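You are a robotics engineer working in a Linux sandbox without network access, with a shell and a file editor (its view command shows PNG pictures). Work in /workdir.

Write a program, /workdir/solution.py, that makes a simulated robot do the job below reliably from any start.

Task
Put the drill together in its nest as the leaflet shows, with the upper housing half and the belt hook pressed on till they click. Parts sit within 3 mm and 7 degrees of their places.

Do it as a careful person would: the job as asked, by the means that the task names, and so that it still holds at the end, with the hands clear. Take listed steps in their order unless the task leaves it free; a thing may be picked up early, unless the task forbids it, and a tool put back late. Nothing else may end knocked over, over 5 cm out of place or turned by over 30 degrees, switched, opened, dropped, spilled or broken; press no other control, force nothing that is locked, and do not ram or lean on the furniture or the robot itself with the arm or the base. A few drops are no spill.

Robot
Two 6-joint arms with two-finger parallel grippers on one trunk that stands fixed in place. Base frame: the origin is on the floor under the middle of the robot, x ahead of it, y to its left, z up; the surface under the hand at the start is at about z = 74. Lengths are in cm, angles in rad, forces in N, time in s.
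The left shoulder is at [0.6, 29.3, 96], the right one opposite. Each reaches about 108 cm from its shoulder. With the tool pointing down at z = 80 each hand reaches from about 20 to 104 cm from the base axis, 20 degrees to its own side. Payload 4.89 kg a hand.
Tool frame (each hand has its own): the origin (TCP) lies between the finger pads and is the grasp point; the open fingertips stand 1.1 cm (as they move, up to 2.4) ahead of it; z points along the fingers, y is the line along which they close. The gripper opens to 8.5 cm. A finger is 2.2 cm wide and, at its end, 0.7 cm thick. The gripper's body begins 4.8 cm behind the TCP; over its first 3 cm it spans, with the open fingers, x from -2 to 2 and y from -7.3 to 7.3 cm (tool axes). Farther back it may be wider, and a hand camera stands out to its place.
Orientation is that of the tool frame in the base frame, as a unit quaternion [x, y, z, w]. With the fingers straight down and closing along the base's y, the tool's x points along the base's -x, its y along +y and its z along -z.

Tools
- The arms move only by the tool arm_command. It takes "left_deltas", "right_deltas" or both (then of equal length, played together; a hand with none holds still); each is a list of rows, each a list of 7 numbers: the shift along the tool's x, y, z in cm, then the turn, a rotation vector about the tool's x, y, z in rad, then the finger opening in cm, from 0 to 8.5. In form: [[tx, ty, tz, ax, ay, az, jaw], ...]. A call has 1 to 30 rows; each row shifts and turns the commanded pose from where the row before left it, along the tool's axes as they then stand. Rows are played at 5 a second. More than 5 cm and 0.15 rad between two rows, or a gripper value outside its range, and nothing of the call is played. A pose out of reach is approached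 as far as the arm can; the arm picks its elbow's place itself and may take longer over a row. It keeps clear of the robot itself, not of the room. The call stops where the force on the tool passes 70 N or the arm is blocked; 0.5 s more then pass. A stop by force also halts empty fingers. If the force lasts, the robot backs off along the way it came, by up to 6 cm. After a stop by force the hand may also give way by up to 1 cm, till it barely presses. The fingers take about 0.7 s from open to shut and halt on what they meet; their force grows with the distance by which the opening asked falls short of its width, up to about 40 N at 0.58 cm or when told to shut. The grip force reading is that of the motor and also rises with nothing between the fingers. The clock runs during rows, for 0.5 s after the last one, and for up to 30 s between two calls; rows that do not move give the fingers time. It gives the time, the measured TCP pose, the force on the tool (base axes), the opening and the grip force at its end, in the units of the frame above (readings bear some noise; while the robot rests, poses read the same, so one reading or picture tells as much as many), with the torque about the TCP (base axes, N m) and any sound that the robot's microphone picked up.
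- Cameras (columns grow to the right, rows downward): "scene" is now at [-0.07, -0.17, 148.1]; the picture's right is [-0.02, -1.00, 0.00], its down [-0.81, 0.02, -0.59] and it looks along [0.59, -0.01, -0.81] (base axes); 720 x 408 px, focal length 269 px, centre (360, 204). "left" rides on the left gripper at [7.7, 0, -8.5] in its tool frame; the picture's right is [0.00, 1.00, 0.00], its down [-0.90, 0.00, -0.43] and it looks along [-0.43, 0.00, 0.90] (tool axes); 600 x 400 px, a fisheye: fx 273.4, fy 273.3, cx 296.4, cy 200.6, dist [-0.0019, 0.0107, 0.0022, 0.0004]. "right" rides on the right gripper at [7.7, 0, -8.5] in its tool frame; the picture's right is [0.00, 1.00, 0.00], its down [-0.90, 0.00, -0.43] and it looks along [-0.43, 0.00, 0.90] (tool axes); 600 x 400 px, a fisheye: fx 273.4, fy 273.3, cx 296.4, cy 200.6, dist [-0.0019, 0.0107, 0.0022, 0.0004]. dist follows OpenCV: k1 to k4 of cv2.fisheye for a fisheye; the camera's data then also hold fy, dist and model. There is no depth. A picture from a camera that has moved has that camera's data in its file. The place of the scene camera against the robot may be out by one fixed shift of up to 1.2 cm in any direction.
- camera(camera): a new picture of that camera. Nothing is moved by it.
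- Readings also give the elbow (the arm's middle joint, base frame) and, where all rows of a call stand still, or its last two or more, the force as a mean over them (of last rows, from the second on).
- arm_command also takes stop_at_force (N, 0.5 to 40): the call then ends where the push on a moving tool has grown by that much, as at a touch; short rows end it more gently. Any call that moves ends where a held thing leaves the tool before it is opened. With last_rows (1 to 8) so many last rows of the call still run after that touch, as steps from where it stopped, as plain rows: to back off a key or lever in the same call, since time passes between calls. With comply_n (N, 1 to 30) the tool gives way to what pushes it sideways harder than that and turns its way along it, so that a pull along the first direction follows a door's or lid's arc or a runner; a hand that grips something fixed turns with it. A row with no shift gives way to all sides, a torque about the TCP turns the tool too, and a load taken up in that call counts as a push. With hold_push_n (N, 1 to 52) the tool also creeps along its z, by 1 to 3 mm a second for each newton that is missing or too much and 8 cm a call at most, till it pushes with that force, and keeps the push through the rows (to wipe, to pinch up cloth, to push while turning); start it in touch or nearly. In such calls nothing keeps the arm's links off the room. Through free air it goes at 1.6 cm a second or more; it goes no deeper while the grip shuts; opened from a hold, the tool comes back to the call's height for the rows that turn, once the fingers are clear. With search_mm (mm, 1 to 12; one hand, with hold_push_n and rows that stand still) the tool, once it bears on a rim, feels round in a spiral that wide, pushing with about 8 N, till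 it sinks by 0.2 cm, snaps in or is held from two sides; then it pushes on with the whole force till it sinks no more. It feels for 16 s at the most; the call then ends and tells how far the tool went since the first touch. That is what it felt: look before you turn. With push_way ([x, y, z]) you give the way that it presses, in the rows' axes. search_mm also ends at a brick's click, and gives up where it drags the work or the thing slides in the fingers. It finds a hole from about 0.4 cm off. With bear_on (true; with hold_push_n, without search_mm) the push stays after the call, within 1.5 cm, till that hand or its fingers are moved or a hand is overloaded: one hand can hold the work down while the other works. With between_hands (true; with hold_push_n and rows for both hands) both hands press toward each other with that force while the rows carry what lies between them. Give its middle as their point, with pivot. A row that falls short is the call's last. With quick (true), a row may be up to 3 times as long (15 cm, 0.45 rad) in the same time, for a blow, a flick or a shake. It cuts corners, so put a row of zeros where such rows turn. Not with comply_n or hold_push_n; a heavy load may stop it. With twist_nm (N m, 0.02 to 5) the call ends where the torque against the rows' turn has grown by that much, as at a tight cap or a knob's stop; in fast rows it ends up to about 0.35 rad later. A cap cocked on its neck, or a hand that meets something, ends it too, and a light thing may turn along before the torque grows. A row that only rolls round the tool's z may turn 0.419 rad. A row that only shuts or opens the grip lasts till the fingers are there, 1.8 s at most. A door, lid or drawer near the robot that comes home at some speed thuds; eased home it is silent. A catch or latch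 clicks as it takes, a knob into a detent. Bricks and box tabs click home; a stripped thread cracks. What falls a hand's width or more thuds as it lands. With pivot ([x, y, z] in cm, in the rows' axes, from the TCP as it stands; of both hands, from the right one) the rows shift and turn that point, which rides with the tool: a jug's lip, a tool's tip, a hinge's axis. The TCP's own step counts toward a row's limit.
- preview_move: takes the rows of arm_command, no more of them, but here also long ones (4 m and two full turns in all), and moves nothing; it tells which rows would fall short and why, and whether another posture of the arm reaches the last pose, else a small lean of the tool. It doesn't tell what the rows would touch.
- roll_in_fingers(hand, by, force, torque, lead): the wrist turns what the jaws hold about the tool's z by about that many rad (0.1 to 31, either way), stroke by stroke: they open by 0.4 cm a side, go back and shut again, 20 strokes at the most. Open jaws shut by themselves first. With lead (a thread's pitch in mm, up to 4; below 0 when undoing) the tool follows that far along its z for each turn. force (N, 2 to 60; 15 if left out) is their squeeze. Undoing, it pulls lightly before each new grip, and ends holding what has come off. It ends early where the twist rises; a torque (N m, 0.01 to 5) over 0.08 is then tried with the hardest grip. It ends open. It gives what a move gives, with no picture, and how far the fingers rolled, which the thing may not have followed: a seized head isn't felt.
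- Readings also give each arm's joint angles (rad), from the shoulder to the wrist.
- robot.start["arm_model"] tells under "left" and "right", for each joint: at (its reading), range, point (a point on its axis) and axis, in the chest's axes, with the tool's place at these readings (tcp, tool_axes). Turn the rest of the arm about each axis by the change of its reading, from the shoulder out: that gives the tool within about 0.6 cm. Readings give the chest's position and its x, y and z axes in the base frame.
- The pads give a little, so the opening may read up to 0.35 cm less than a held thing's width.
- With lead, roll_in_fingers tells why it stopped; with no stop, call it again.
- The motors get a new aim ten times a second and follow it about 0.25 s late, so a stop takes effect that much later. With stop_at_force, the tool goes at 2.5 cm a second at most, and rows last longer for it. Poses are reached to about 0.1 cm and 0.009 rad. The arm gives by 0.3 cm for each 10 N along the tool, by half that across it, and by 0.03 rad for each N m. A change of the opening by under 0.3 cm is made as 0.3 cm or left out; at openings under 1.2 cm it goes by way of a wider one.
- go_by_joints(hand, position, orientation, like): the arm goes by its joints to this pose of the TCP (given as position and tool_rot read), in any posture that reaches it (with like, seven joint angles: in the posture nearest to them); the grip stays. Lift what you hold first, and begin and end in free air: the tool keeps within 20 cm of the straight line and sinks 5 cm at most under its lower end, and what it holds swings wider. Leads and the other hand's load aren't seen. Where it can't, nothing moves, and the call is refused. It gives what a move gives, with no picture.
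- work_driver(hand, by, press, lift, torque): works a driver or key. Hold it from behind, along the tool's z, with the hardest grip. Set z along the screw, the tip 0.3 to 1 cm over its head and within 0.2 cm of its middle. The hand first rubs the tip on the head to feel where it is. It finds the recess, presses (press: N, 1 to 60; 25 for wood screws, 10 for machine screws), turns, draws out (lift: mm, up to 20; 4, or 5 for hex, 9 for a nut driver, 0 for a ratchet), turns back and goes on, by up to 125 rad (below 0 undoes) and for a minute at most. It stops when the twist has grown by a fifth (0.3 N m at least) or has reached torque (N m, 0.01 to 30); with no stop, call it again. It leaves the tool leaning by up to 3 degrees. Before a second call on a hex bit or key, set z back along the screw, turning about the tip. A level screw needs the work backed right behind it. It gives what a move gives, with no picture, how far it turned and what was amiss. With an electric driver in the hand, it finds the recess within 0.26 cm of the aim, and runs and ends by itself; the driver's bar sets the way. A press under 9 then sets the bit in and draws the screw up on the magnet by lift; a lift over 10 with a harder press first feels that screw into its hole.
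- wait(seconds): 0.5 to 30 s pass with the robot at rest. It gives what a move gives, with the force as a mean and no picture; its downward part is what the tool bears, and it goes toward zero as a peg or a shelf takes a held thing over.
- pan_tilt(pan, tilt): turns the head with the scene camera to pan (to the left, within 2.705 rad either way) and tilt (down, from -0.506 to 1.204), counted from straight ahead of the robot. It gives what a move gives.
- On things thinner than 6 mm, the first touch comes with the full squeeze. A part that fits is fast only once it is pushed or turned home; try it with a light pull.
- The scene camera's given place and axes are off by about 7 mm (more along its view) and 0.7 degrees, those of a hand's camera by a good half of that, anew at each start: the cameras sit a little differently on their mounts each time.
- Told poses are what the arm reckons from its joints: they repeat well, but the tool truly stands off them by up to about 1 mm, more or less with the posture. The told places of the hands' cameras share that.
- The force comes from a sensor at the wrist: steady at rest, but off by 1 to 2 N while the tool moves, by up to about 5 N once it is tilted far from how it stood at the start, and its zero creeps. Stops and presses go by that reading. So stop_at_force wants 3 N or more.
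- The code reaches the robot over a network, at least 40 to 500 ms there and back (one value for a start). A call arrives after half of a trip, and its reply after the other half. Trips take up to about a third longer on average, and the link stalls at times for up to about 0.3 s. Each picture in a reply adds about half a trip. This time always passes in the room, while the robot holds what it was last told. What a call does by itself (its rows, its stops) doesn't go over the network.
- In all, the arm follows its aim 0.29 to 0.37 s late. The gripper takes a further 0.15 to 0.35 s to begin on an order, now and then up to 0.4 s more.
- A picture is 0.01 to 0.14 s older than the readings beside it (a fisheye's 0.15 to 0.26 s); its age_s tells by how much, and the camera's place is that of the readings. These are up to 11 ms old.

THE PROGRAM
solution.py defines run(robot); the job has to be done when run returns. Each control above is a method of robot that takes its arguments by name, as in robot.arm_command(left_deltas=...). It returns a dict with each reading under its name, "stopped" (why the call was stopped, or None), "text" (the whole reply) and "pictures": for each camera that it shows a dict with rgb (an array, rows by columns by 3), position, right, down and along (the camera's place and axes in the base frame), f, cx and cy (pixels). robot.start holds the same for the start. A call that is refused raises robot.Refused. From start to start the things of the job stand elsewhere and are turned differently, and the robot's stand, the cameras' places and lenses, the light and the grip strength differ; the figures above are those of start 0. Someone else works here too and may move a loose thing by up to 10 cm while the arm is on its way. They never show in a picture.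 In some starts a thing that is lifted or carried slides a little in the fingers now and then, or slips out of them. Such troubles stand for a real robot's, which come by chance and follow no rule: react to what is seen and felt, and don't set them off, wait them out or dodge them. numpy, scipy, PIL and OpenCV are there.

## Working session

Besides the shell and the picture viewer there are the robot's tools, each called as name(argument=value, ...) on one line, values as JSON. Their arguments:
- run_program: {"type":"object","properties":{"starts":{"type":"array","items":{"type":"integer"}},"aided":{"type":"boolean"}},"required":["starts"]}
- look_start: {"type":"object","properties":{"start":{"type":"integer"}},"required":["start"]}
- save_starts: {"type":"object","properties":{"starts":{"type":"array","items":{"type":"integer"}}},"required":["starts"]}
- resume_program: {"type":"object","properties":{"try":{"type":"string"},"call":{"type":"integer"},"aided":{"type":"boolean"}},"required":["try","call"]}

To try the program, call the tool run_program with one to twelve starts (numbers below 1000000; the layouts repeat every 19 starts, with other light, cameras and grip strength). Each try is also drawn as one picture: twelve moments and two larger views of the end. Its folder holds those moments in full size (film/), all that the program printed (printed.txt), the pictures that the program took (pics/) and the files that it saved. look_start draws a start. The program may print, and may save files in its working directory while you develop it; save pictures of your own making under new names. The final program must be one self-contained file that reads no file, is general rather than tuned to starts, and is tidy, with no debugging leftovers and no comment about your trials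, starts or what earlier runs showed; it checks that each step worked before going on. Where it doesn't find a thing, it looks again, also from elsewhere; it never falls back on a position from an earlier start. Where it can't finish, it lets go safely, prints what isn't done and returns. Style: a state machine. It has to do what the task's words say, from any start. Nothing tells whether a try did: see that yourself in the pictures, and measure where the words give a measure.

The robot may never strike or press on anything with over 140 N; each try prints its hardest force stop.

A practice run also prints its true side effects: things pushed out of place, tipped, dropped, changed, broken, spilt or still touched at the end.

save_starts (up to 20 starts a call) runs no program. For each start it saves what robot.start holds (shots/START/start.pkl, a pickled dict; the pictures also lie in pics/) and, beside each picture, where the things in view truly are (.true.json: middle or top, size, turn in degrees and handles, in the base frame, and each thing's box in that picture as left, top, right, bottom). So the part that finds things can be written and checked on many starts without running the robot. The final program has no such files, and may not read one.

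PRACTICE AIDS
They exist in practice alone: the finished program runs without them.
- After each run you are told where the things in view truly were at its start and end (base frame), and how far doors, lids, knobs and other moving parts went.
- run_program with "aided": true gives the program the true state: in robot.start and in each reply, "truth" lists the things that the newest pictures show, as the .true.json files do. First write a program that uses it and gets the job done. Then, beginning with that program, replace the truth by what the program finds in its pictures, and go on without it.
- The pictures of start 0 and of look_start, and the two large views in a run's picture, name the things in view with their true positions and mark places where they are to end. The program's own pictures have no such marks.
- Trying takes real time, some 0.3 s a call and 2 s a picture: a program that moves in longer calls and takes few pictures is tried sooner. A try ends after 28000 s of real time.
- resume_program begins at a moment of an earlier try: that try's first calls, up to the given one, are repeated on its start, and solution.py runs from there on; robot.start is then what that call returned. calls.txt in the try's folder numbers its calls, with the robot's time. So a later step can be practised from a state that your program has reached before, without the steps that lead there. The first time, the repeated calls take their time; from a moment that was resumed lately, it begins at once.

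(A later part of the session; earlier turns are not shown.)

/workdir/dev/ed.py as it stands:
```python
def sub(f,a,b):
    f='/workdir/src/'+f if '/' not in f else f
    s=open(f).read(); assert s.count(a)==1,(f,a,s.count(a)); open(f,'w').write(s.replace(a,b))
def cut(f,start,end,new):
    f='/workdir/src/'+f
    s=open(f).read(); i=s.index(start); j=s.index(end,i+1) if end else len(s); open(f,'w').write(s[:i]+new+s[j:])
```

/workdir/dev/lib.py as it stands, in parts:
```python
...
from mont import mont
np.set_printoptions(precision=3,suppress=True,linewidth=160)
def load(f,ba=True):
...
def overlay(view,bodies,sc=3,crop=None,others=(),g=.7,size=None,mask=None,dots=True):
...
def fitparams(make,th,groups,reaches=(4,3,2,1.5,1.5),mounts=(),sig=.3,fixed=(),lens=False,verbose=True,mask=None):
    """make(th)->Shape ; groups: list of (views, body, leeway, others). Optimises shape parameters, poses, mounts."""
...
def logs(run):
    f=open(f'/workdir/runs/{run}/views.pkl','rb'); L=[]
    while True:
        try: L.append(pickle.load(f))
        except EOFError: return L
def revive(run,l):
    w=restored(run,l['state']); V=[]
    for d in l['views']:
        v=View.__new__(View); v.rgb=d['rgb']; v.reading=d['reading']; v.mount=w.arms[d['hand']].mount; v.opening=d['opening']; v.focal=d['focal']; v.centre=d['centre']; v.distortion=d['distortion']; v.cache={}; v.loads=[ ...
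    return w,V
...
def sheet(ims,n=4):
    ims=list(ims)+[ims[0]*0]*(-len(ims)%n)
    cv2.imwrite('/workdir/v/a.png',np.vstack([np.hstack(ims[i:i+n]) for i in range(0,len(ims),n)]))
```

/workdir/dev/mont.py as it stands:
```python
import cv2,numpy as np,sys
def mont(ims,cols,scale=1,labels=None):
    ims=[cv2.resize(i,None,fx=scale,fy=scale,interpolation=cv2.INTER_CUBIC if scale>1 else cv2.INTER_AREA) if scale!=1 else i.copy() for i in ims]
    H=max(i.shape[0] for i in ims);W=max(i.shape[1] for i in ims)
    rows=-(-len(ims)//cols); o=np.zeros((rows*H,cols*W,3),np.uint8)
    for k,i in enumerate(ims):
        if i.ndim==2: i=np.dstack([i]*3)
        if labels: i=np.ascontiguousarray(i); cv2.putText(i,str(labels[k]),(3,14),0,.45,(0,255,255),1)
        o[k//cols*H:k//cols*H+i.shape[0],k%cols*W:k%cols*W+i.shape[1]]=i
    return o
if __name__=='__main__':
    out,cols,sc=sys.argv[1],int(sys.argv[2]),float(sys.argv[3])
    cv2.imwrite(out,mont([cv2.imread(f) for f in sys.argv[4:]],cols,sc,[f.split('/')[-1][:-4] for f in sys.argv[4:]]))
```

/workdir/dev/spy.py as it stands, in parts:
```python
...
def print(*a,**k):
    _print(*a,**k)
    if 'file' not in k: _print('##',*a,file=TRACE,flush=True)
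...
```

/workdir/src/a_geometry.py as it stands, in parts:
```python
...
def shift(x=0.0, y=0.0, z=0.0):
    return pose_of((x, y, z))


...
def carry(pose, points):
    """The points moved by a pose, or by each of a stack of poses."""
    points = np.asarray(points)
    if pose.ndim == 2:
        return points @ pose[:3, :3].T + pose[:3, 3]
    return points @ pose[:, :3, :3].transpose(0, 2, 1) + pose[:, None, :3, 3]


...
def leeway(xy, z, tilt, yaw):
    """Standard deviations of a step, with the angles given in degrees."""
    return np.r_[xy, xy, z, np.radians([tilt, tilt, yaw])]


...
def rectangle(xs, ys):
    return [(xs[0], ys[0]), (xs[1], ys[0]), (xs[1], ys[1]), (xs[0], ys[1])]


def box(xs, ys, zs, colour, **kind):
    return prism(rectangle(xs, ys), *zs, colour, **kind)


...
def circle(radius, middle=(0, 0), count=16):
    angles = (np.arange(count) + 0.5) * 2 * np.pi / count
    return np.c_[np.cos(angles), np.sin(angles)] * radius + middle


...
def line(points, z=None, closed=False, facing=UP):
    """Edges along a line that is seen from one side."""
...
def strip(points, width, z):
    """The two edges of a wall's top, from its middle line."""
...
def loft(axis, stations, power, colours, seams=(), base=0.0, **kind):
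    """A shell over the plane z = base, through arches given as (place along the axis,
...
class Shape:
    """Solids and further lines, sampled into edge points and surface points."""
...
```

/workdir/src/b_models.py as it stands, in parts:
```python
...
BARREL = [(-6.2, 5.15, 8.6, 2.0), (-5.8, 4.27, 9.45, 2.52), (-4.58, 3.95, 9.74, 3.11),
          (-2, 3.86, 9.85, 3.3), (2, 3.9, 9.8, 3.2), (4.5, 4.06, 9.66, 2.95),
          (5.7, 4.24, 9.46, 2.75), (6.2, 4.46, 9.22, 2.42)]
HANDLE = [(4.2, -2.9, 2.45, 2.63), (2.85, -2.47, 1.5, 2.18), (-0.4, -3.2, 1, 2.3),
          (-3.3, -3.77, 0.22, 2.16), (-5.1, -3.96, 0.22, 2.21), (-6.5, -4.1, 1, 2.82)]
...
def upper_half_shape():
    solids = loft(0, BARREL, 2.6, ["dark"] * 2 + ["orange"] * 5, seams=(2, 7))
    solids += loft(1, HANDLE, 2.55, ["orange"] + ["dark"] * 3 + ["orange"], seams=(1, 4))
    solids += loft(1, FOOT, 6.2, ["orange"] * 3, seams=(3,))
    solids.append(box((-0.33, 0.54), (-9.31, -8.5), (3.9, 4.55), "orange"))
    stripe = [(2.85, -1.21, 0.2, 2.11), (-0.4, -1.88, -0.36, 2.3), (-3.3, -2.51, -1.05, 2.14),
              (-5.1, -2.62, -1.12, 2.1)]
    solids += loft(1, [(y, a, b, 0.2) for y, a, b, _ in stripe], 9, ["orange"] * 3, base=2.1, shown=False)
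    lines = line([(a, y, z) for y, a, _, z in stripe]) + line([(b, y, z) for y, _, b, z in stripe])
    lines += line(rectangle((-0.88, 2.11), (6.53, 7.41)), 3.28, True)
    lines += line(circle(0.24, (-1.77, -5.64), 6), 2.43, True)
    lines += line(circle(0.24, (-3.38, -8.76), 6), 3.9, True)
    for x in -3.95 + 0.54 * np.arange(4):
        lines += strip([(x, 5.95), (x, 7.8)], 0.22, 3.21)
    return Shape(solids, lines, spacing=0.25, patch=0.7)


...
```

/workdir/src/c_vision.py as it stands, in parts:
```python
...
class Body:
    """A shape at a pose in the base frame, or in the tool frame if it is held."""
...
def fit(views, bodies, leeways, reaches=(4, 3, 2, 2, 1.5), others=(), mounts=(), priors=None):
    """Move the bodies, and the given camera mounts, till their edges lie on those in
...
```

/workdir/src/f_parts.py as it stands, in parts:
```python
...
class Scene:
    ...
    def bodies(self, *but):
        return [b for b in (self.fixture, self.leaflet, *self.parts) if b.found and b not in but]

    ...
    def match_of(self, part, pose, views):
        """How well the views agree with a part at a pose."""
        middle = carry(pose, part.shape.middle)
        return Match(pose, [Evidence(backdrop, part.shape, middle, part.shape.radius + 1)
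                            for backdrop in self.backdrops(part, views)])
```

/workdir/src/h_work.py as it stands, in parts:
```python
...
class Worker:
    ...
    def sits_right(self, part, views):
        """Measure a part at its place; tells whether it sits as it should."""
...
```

View /workdir/v/a.png

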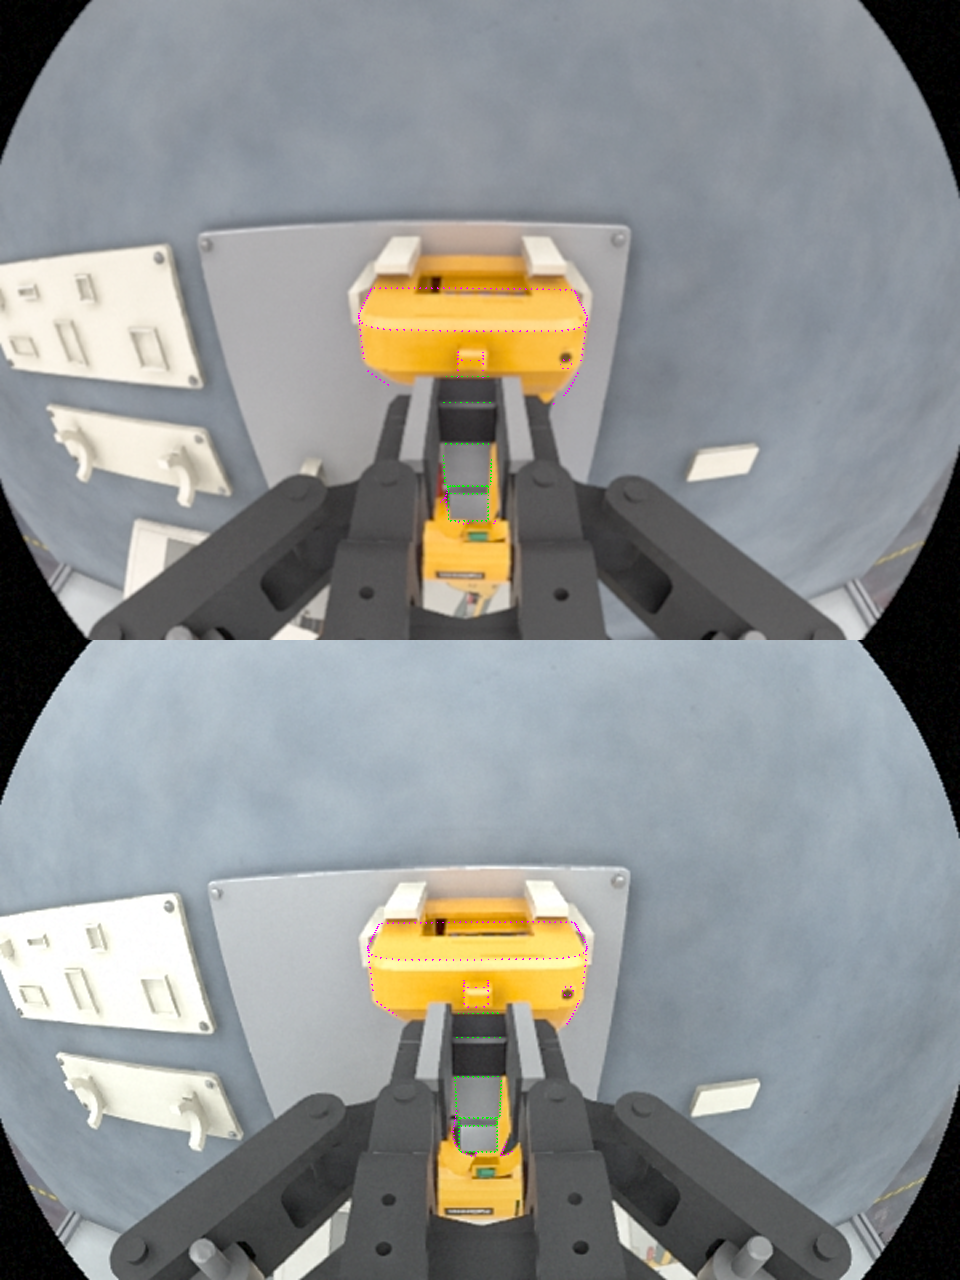

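```bash
cd /workdir && export OMP_NUM_THREADS=1 OPENBLAS_NUM_THREADS=1; grep -n "def loft" -A32 src/a_geometry.py; cat > dev/t32.py <<'E'
from lib import *
ims=[]
for run in sys.argv[1].split(','):
  for l in logs(run):
    if l['tag']=='seat' and 'upper' in l['name']:
        w,V=revive(run,l); p=w.scene.upper
        for v in V:
            c=carry(l['pose'],(0,-8.5,3))
            ims+=[overlay(v,[],crop=(c,5.5),size=480,g=1.3),overlay(v,[Body(p.shape,l['pose'])],crop=(c,5.5),size=480,g=1.3)]
    if l['tag']=='base' and 'upper' in l['name']:
        w,V=revive(run,l); p=w.scene.upper
        for v in V:
            c=carry(l['pose'],(0,-8.5,3))
            ims+=[overlay(v,[],crop=(c,5.5),size=480,g=1.3),overlay(v,[Body(p.shape,p.pose)],crop=(c,5.5),size=480,g=1.3)]
sheet(ims,4)
E
cd dev && python t32.py 027_start24,027_start28
```

```text
179:def loft(axis, stations, power, colours, seams=(), base=0.0, **kind):
180-    """A shell over the plane z = base, through arches given as (place along the axis,
181-    from, to, height). Only the arches named in seams show as edges."""
182-    angles = np.linspace(0, np.pi, 11)
183-    across = np.sign(np.cos(angles)) * abs(np.cos(angles)) ** (2 / power)
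184-    rise = abs(np.sin(angles)) ** (2 / power)
185-    arches = [np.insert(np.c_[(a + b + (b - a) * across) / 2, base + height * rise], axis, place, 1)
186-              for place, a, b, height in stations]
187-    return [Solid(arches[i], arches[i + 1], colour, smooth=True,
188-                  rings=(i in seams, i + 1 in seams and i + 2 == len(arches)), **kind)
189-            for i, colour in enumerate(colours)]
190-
191-
192-class Shape:
193-    """Solids and further lines, sampled into edge points and surface points."""
194-
195-    def __init__(self, solids, lines=(), spacing=0.2, patch=None):
196-        self.solids, self.spacing = solids, spacing
197-        most = max(len(s.offsets) for s in solids)
198-        self.planes = np.zeros((len(solids), most, 4))
199-        self.planes[:, :, 3] = -1e3
200-        for planes, solid in zip(self.planes, solids):
201-            planes[:len(solid.offsets)] = np.c_[solid.normals, -solid.offsets]
202-        self.corners = np.vstack([s.corners for s in solids])
203-        self.low, self.high = self.corners.min(0), self.corners.max(0)
204-        self.middle = (self.low + self.high) / 2
205-        self.radius = np.linalg.norm(self.corners, axis=1).max()
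206-        self.colours = sorted({s.colour for s in solids})
207-        self._sample_edges(lines, spacing)
208-        self._sample_surface(patch or 1.5 * spacing)
209-        self.probes = np.vstack([self.corners, self.points, self.skin])
210-        self._trace_faces()
211-
```

View /workdir/v/a.png

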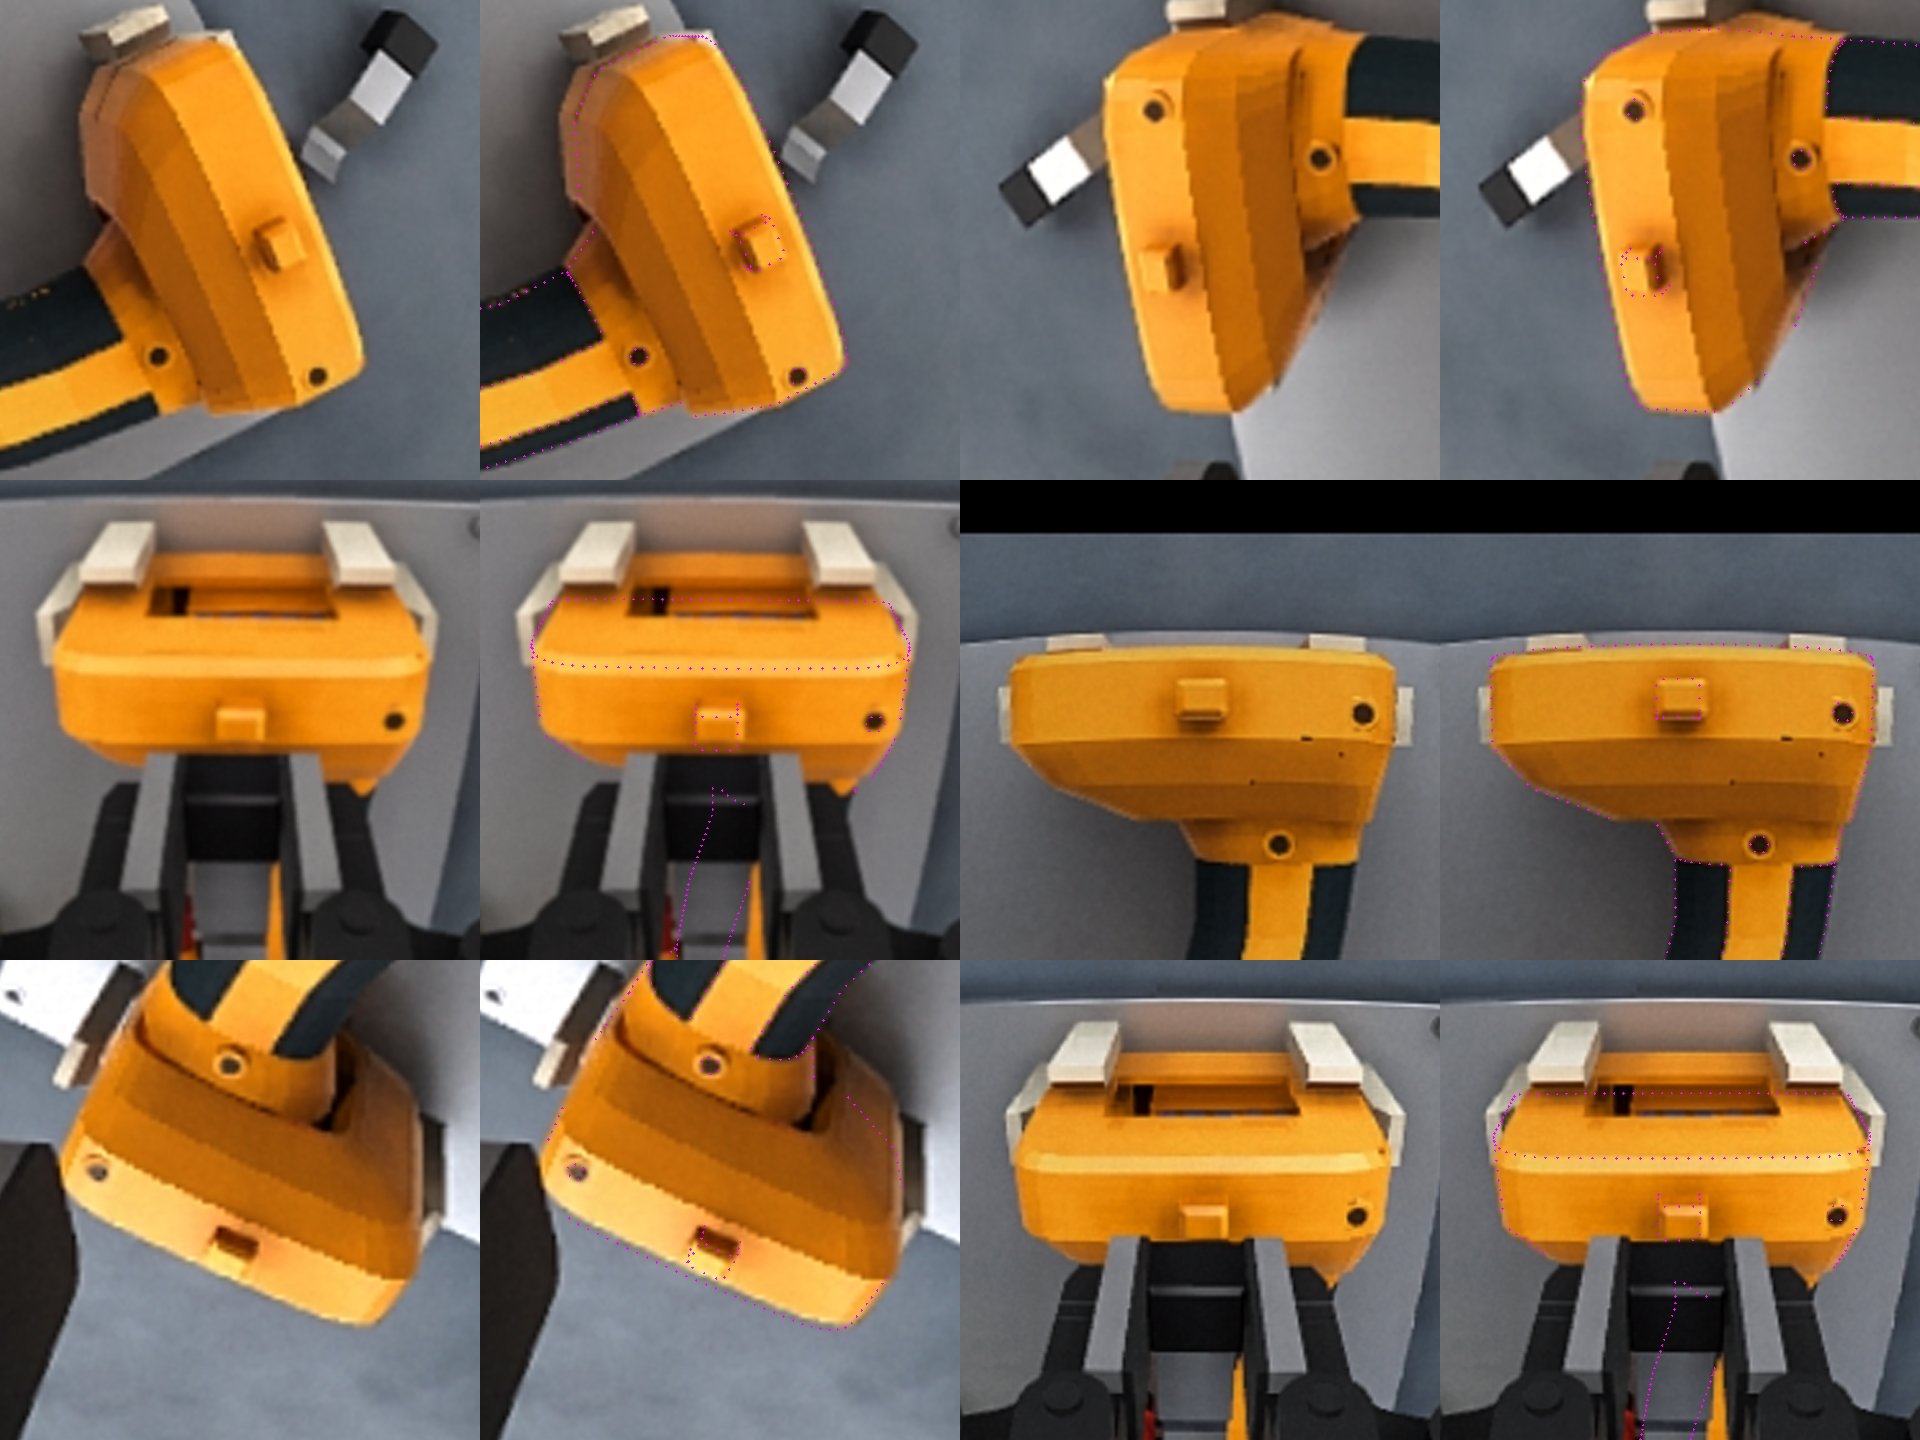

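```bash
cd /workdir && export OMP_NUM_THREADS=1 OPENBLAS_NUM_THREADS=1; sed -n 95,178p src/a_geometry.py; cat > dev/t33.py <<'E'
from lib import *
def make(t):
    FOOT = [(-6.2, -4.05, 1.7, 2.8), (-7.05, -4.2, 3.6, 3.45), (-8.1, -4.35, 4.41, 4.0),
        (t['y1'], t['a1'], t['b1'], t['h1']),(t['y2'],t['a2'],t['b2'],t['h2'])]
    solids = loft(0, BARREL, 2.6, ["dark"] * 2 + ["orange"] * 5, seams=(2, 7))
    solids += loft(1, HANDLE, 2.55, ["orange"] + ["dark"] * 3 + ["orange"], seams=(1, 4))
    solids += loft(1, FOOT, 6.2, ["orange"] * 4, seams=(2,3,4))
    solids.append(box((t['sx0'], t['sx1']), (t['sy0'], t['sy1']), (3.9, t['sz']), "orange"))
    stripe = [(2.85, -1.21, 0.2, 2.11), (-0.4, -1.88, -0.36, 2.3), (-3.3, -2.51, -1.05, 2.14),
              (-5.1, -2.62, -1.12, 2.1)]
    solids += loft(1, [(y, a, b, 0.2) for y, a, b, _ in stripe], 9, ["orange"] * 3, base=2.1, shown=False)
    lines = line([(a, y, z) for y, a, _, z in stripe]) + line([(b, y, z) for y, _, b, z in stripe])
    lines += line(rectangle((-0.88, 2.11), (6.53, 7.41)), 3.28, True)
    lines += line(circle(0.24, (-1.77, -5.64), 6), 2.43, True)
    lines += line(circle(t['r'], (t['hx'], t['hy']), 6), t['hz'], True)
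    y=t['y2']-0.01
    lines += line([(t['la'],y,0),(t['la'],y,t['lh']),(t['lb'],y,t['lh']),(t['lb'],y,0)])
    for x in -3.95 + 0.54 * np.arange(4):
        lines += strip([(x, 5.95), (x, 7.8)], 0.22, 3.21)
    return Shape(solids, lines, spacing=0.25, patch=0.7)
th=dict(y1=-9.9,a1=-4.35,b1=4.41,h1=4.0,y2=-10.14,a2=-4.15,b2=4.21,h2=3.78,sx0=-.33,sx1=.54,sy0=-9.31,sy1=-8.5,sz=4.55,r=.24,hx=-3.38,hy=-8.76,hz=3.9,la=-2.35,lb=2.4,lh=1.5)
G=[]
for run in sorted(glob.glob('/workdir/runs/02[2-7]*')):
    run=run.split('/')[-1]
    try: L=logs(run)
    except Exception: continue
    s=[l for l in L if l['tag']=='seat' and 'upper' in l['name']]; b=[l for l in L if l['tag']=='base' and 'upper' in l['name']]
    if s and b:
        w,V=revive(run,s[-1]); w2,V2=revive(run,b[0])
        G.append((V+V2,Body(w.scene.upper.shape,s[-1]['pose']),leeway(.2,.1,.3,.5),[w2.plan.arm.load]))
        print(run,s[-1]['views'][0]['hand'],b[0]['views'][0]['hand'])
th=fitparams(make,th,G,reaches=(3,2,2,1.5,1.5,1.5),sig=.15)
ims=[]
for V,b,_,o in G[-4:]:
    c=carry(b.pose,(0,-8.5,3))
    ims+=[overlay(v,[b],crop=(c,5.5),size=480,g=1.3) for v in V]
sheet(ims,3)
E
cd dev && python t33.py
```

```text
# ----------------------------------------------------------------------------
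# Shapes: unions of convex solids, with the edges and colours that they show.
# ----------------------------------------------------------------------------

class Solid:
    """A convex solid between two rings of corners."""

    def __init__(self, low, high, colour, smooth=False, shown=True, rings=(True, True)):
        low, high = np.array(low, float), np.array(high, float)
        self.colour, self.shown = colour, shown
        self.corners = np.vstack([low, high])
        count = len(low)
        self.faces = [low, high] + [
            np.array([low[i - 1], low[i], high[i], high[i - 1]]) for i in range(count)]
        middle = self.corners.mean(0)
        normals = unit([np.cross(f, np.roll(f, -1, 0)).sum(0) for f in self.faces])
        centres = np.array([f.mean(0) for f in self.faces])
        self.normals = normals * np.sign(((centres - middle) * normals).sum(1))[:, None]
        self.offsets = (centres * self.normals).sum(1)
        self.edges = []
        for i in range(count):
            side, beside = self.normals[2 + i], self.normals[2 + (i + 1) % count]
            self.edges.append((low[i], high[i], side, beside, smooth))
            self.edges += [(ring[i - 1], ring[i], self.normals[end], side, False)
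                           for end, ring in enumerate((low, high)) if rings[end]]


def prism(outline, start, end, colour, axis=2, **kind):
    """A convex outline drawn out along a coordinate axis."""
    outline = np.array(outline, float)
    return Solid(np.insert(outline, axis, start, 1), np.insert(outline, axis, end, 1),
                 colour, **kind)


def rectangle(xs, ys):
    return [(xs[0], ys[0]), (xs[1], ys[0]), (xs[1], ys[1]), (xs[0], ys[1])]


def box(xs, ys, zs, colour, **kind):
    return prism(rectangle(xs, ys), *zs, colour, **kind)


def about(half, middle=0.0):
    return middle - half, middle + half


def circle(radius, middle=(0, 0), count=16):
    angles = (np.arange(count) + 0.5) * 2 * np.pi / count
    return np.c_[np.cos(angles), np.sin(angles)] * radius + middle


def cone(xs, radii, colour, middle=(0, 0), **kind):
    """A round piece along the x axis."""
    rings = [np.insert(circle(r, middle, 24), 0, x, 1) for x, r in zip(xs, radii)]
    return Solid(*rings, colour, smooth=True, **kind)


def line(points, z=None, closed=False, facing=UP):
    """Edges along a line that is seen from one side."""
    points = np.array(points, float)
    if z is not None:
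        points = np.insert(points, 2, z, 1)
    facing = np.array(facing, float)
    ends = np.roll(points, -1, 0)
    pairs = list(zip(points, ends))[:None if closed else -1]
    return [(a, b, facing, facing, False) for a, b in pairs]


def strip(points, width, z):
    """The two edges of a wall's top, from its middle line."""
    points = np.array(points, float)
    normals = unit(np.diff(points, axis=0))[:, ::-1] * [1, -1]
    before, after = np.vstack([normals[:1], normals]), np.vstack([normals, normals[-1:]])
    mitres = (before + after) / (1 + (before * after).sum(1, keepdims=True))
    return line(points + mitres * width / 2, z) + line(points - mitres * width / 2, z)


def frame(xs, ys, width, z):
    """The edges of the top of a rectangular wall, from its inside."""
    outer = rectangle(np.add(xs, (-width, width)), np.add(ys, (-width, width)))
    return line(rectangle(xs, ys), z, True) + line(outer, z, True)


022_start30 0 0
025_start31 0 0
026_start23 0 0
026_start32 0 0
026_start34 0 0
027_start24 0 1
027_start25 0 1
027_start26 0 0
027_start28 0 0
res 0.29 n 12690 lens 
y1=-9.83, a1=-4.39, b1=4.44, h1=4.08, y2=-10.12, a2=-4.19, b2=4.27, h2=3.76, sx0=-0.47, sx1=0.53, sy0=-9.35, sy1=-8.59, sz=4.57, r=0.24, hx=-3.36, hy=-8.72, hz=3.95, la=-2.33, lb=2.39, lh=1.49
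 pose [74.949  3.701 78.906] [  0.193  -0.163 -90.617]
 pose [69.898  3.778 78.902] [  0.078  -0.172 -90.107]
 pose [79.903 -1.218 78.921] [ -0.104  -0.207 -90.111]
 pose [64.904 -1.179 78.869] [  0.342  -0.323 -90.3  ]
 pose [59.969  3.818 78.884] [  0.103  -0.086 -90.118]
 pose [80.055  3.95  78.86 ] [  0.352  -0.136 -90.408]
 pose [ 59.974 -16.196  78.935] [  0.399  -0.063 -90.431]
 pose [70.086  8.808 78.845] [  0.117  -0.12  -90.185]
 pose [65.024  8.688 78.922] [  0.073  -0.07  -89.672]
```

View /workdir/v/a.png

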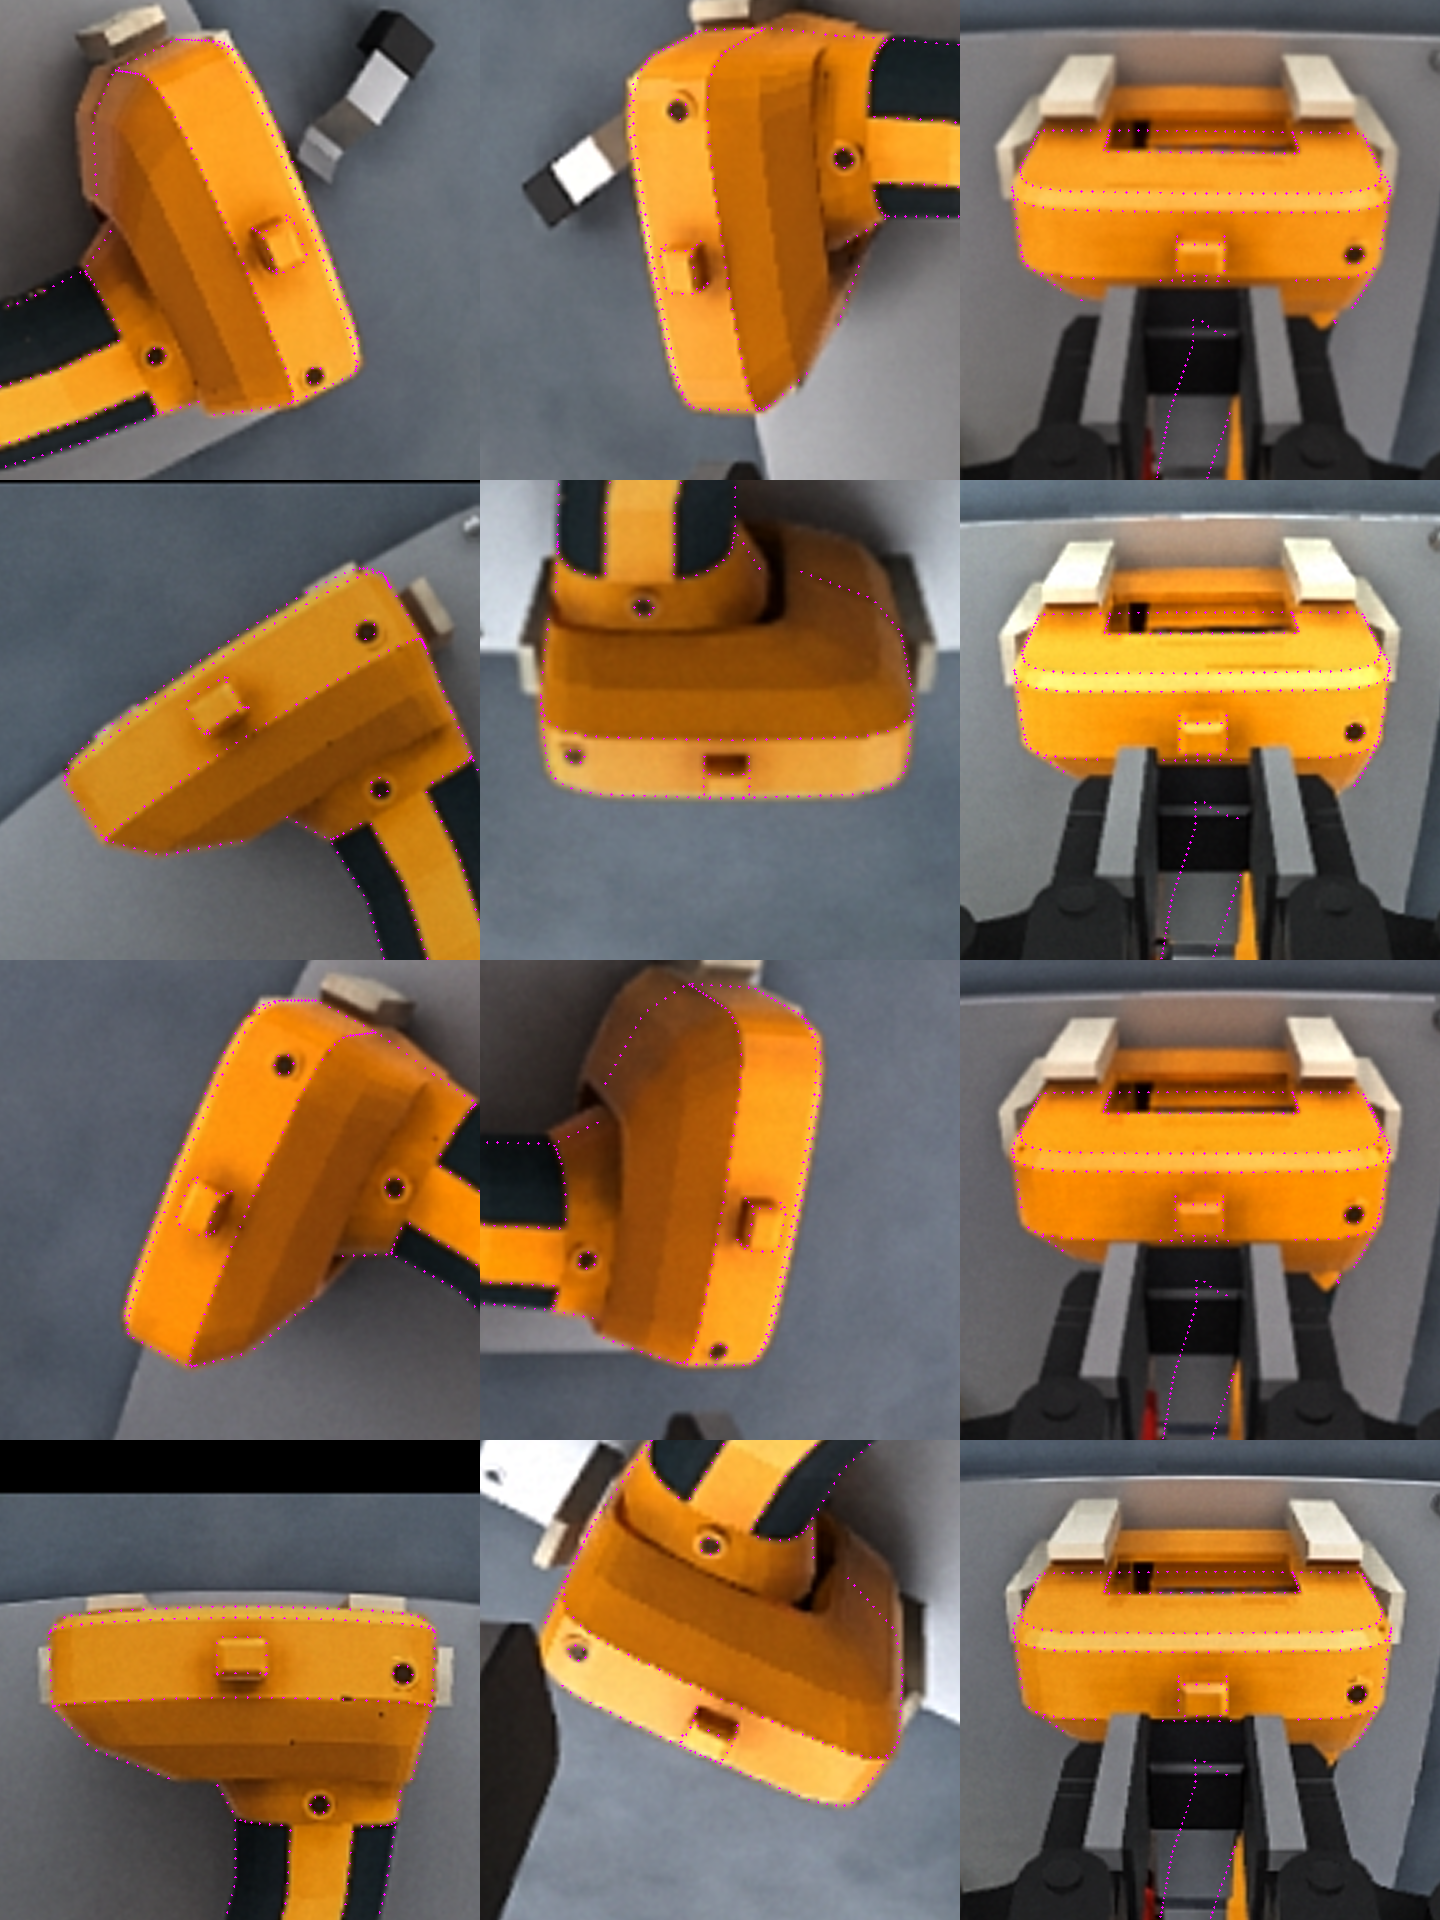

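```bash
cd /workdir && export OMP_NUM_THREADS=1 OPENBLAS_NUM_THREADS=1; cat > dev/t34.py <<'E'
from lib import *
for run in sorted(glob.glob('/workdir/runs/02[2-9]*')):
    run=run.split('/')[-1]
    try: L=logs(run)
    except Exception: continue
    s=[l for l in L if l['tag']=='seat' and 'upper' in l['name']]; b=[l for l in L if l['tag']=='base' and 'upper' in l['name']]
    h=[l for l in L if l['tag']=='seat' and 'hook' in l['name']]; ih=[l for l in L if l['tag']=='in hand' and 'hook' in l['name']]
    if s and b and h:
        w,V=revive(run,s[-1]); w2,V2=revive(run,b[0]); sc=w.scene
        w.sits_right(sc.upper,V); base=sc.upper
        T=np.array(h[-1]['truth']['belt hook']['centre']); hk=sc.hook
        def at(p): return (carry(p@hk.goal,hk.shape.middle)-T)
        o=[]
        for dx in (0,.2,-.2):
            seen=Body(base.shape,shift(dx)@base.pose)
            fit(V2,[seen],[leeway(0.2, 0.001, 0.01, 0.5)], (5, 4, 3, 2, 1.5), w2.scene.bodies(w2.scene.upper)+[w2.plan.arm.load]); o.append(at(seen.pose)[:2])
        e=carry(ih[-1]['pose'],hk.shape.middle)-ih[-1]['truth']['belt hook']['centre']
        print(run,'seat',at(base.pose),'lower',at(sc.lower.pose),'refit',*o,'old',at(b[0]['pose'])[:2],'inhand',e, 'q %.2f'%sc.match_of(base,base.pose,V).quality)
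E
cd dev; sed -i 's/precision=3/precision=2/' lib.py; python t34.py; cd ..; python - <<'E'
import sys; sys.path.insert(0,'dev')
from ed import *
sub('b_models.py','''FOOT = [(-6.2, -4.05, 1.7, 2.8), (-7.05, -4.2, 3.6, 3.45), (-8.1, -4.35, 4.41, 4.0),
        (-10.14, -4.35, 4.41, 4.0)]''','''FOOT = [(-6.2, -4.05, 1.7, 2.8), (-7.05, -4.2, 3.6, 3.45), (-8.1, -4.35, 4.41, 4.0),
        (-9.83, -4.38, 4.44, 4.04), (-10.12, -4.19, 4.27, 3.76)]''')
sub('b_models.py','''["orange"] * 3, seams=(3,))
    solids.append(box((-0.33, 0.54), (-9.31, -8.5), (3.9, 4.55), "orange"))''','''["orange"] * 4, seams=(2, 3, 4))
    solids.append(box((-0.47, 0.53), (-9.35, -8.59), (3.9, 4.55), "orange"))''')
sub('b_models.py','''    lines += line(circle(0.24, (-3.38, -8.76), 6), 3.9, True)
''','''    lines += line(circle(0.24, (-3.36, -8.72), 6), 3.95, True)
    lines += line([(x, -10.13, z) for x, z in ((-2.33, 0), (-2.33, 1.49), (2.39, 1.49), (2.39, 0))], facing=(0, -1, 0))
''')
E
cd dev; echo; python t34.py
```

```text
022_start30 seat [-0.07 -0.12 -0.05] lower [ 0.06 -0.18 -0.05] refit [-0.1  -0.05] [ 0.35 -0.17] [-0.1  -0.05] old [-0.1  -0.05] inhand [-0.11 -0.14  0.19] q 0.66
025_start31 seat [0.03 0.01 0.09] lower [ 0.01  0.   -0.05] refit [-0.11 -0.02] [ 0.31 -0.01] [-0.12 -0.02] old [-0.11 -0.02] inhand [ 0.   -0.05 -0.07] q 0.59
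026_start23 seat [-0.06  0.    0.08] lower [-0.12 -0.07 -0.05] refit [-0.11  0.  ] [-0.1  0. ] [-0.12  0.  ] old [-0.11  0.  ] inhand [-0.16 -0.01 -0.1 ] q 0.66
026_start32 seat [-0.09 -0.02 -0.15] lower [-0.1  -0.11 -0.05] refit [-0.14  0.04] [ 0.13 -0.01] [-0.14  0.01] old [-0.14  0.04] inhand [-0.07 -0.01 -0.05] q 0.68
026_start34 seat [ 0.06 -0.06 -0.07] lower [ 0.02 -0.05 -0.05] refit [ 0.06 -0.05] [ 0.49 -0.06] [-0.2  -0.03] old [ 0.06 -0.05] inhand [ 0.06 -0.07 -0.03] q 0.64
027_start24 seat [ 0.11  0.09 -0.18] lower [ 0.05  0.07 -0.25] refit [0.33 0.11] [0.33 0.11] [-0.1   0.11] old [0.33 0.11] inhand [ 0.01  0.06 -0.11] q 0.64
027_start25 seat [-0.05 -0.04 -0.02] lower [ 0.02 -0.07 -0.05] refit [-0.1  -0.06] [ 0.34 -0.09] [-0.1  -0.06] old [-0.1  -0.06] inhand [ 0.02 -0.02 -0.04] q 0.67
027_start26 seat [ 0.11 -0.17 -0.02] lower [ 0.2  -0.08 -0.05] refit [ 0.01 -0.13] [ 0.43 -0.15] [ 0.01 -0.12] old [ 0.01 -0.13] inhand [ 0.04 -0.04 -0.02] q 0.61
027_start28 seat [ 0.03 -0.15  0.03] lower [-0.   -0.12 -0.05] refit [-0.01 -0.15] [ 0.39 -0.13] [-0.01 -0.14] old [-0.01 -0.15] inhand [ 0.07 -0.1  -0.01] q 0.65

022_start30 seat [-0.05 -0.13  0.03] lower [ 0.06 -0.18 -0.05] refit [-0.03 -0.08] [-0.03 -0.08] [-0.03 -0.08] old [-0.1  -0.05] inhand [-0.11 -0.14  0.19] q 0.70
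025_start31 seat [0.02 0.01 0.06] lower [ 0.01  0.   -0.05] refit [ 0.   -0.02] [ 0.01 -0.02] [ 0.   -0.02] old [-0.11 -0.02] inhand [ 0.   -0.05 -0.07] q 0.64
026_start23 seat [-0.06  0.    0.08] lower [-0.12 -0.07 -0.05] refit [-0.11  0.  ] [-0.11  0.  ] [-0.11  0.  ] old [-0.11  0.  ] inhand [-0.16 -0.01 -0.1 ] q 0.70
026_start32 seat [-0.09 -0.02  0.01] lower [-0.1  -0.11 -0.05] refit [-0.11 -0.02] [-0.11 -0.02] [-0.11 -0.02] old [-0.14  0.04] inhand [-0.07 -0.01 -0.05] q 0.71
026_start34 seat [ 0.07 -0.06  0.01] lower [ 0.02 -0.05 -0.05] refit [ 0.1  -0.08] [ 0.11 -0.08] [ 0.1  -0.08] old [ 0.06 -0.05] inhand [ 0.06 -0.07 -0.03] q 0.67
027_start24 seat [ 0.1   0.11 -0.14] lower [ 0.05  0.07 -0.25] refit [-0.03  0.1 ] [0.4  0.11] [-0.03  0.1 ] old [0.33 0.11] inhand [ 0.01  0.06 -0.11] q 0.65
027_start25 seat [ 0.02 -0.03  0.12] lower [ 0.02 -0.07 -0.05] refit [-0.08 -0.06] [ 0.34 -0.05] [-0.08 -0.06] old [-0.1  -0.06] inhand [ 0.02 -0.02 -0.04] q 0.69
027_start26 seat [ 0.11 -0.16  0.  ] lower [ 0.2  -0.08 -0.05] refit [ 0.09 -0.17] [ 0.09 -0.17] [ 0.09 -0.17] old [ 0.01 -0.13] inhand [ 0.04 -0.04 -0.02] q 0.63
027_start28 seat [ 0.04 -0.15  0.06] lower [-0.   -0.12 -0.05] refit [ 0.05 -0.13] [ 0.05 -0.13] [ 0.05 -0.13] old [-0.01 -0.15] inhand [ 0.07 -0.1  -0.01] q 0.70
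```

```bash
cd /workdir && grep "heard: snap" runs/*/trace.txt | cut -c1-250; grep -h "touch upper" runs/*/trace.txt; grep -h "pressed" runs/*/trace.txt; grep -n "class Match" -A32 src/d_search.py
```

```text
runs/022_start30/trace.txt:319 press upper f=24 left=-0.22 force=[-6.8  3.4 24. ] | left joints allow a turn about the tool's z of: [3.142, -2.967] heard: snap
runs/022_start30/trace.txt:350 press belt f=24 left=-0.09 force=[-7.4  2.3 23.7] | left joints allow a turn about the tool's z of: [3.316, -2.618] heard: snap
316 touch upper left=-0.05 stopped=True force=[-0.9  0.1  1.3]
307 touch upper left=0.83 stopped=True force=[0.  0.4 1.9]
384 touch upper left=-0.03 stopped=True force=[ 0.  -0.5 -0.1]
403 touch upper left=0.92 stopped=True force=[0.1 2.1 1.5]
410 touch upper left=0.12 stopped=True force=[-0.4  1.7  2.8]
339 touch upper left=0.08 stopped=True force=[ 0.5 -0.4  1.1]
461 touch upper left=0.08 stopped=True force=[ 1.1 -0.7  1.4]
432 touch upper left=0.17 stopped=True force=[0.9 0.4 1.4]
296 touch upper left=0.11 stopped=True force=[ 0.3 -0.1  0.6]
351 touch upper left=0.14 stopped=True force=[-0.5  0.2  1.1]
377 touch upper left=0.09 stopped=True force=[0.3 0.4 1.3]
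323 touch upper left=0.15 stopped=True force=[0.1 0.5 1.2]
313 pressed upper left=0.39 clicked=False
412 pressed upper left=-0.06 clicked=True
442 pressed belt left=0.02 clicked=True
341 pressed upper left=-0.12 clicked=True
368 pressed belt left=-0.07 clicked=True
463 pressed upper left=-0.07 clicked=True
491 pressed belt left=0.01 clicked=True
434 pressed upper left=0.01 clicked=True
462 pressed belt left=-0.06 clicked=True
298 pressed upper left=0.00 clicked=True
331 pressed belt left=-0.18 clicked=False
353 pressed upper left=0.01 clicked=True
383 pressed belt left=-0.24 clicked=True
379 pressed upper left=-0.03 clicked=True
405 pressed belt left=0.03 clicked=True
325 pressed upper left=0.03 clicked=True
354 pressed belt left=0.01 clicked=True
152:class Match:
153-    """How well a pose of a shape agrees with the evidence."""
154-
155-    def __init__(self, pose, evidence):
156-        self.pose = pose
157-        weights = unit([e.scale for e in evidence]) ** 2
158-        sums = weights @ np.array([e.exactly(pose) for e in evidence])
159-        self.merit = merit(evidence[0].shape, sums)
160-        colour, area, edges, length, whole = sums
161-        self.share = area / (whole + 0.01)
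162-        self.quality = 0.5 * colour / (area + 0.3) + edges / (length + 1)
163-
164-
165-def merit(shape, sums):
166-    colour, _, edges, length, _ = sums
167-    return colour + (0.3 + 0.04 * shape.radius) * (edges - 0.15 * length)
168-
169-
170-def nudged_all(poses, steps):
171-    moved = poses.copy()
172-    moved[:, :3, 3] += steps[:, :3]
173-    moved[:, :3, :3] = spin(steps[:, 3:]) @ poses[:, :3, :3]
174-    return moved
175-
176-
177-def best_distinct(shape, poses, merits, count, distance):
178-    """The best poses that differ from each other."""
179-    corners = carry(poses, shape.middle + (shape.high - shape.low) / 2 * np.array([[1, 1, 1], [1, -1, -1], [-1, 1, -1]]))
180-    left, chosen = np.argsort(-merits), []
181-    while len(left) and len(chosen) < count:
182-        chosen.append(left[0])
183-        left = left[np.linalg.norm(corners[left] - corners[left[0]], axis=2).max(1) > distance]
184-    return poses[chosen]
```

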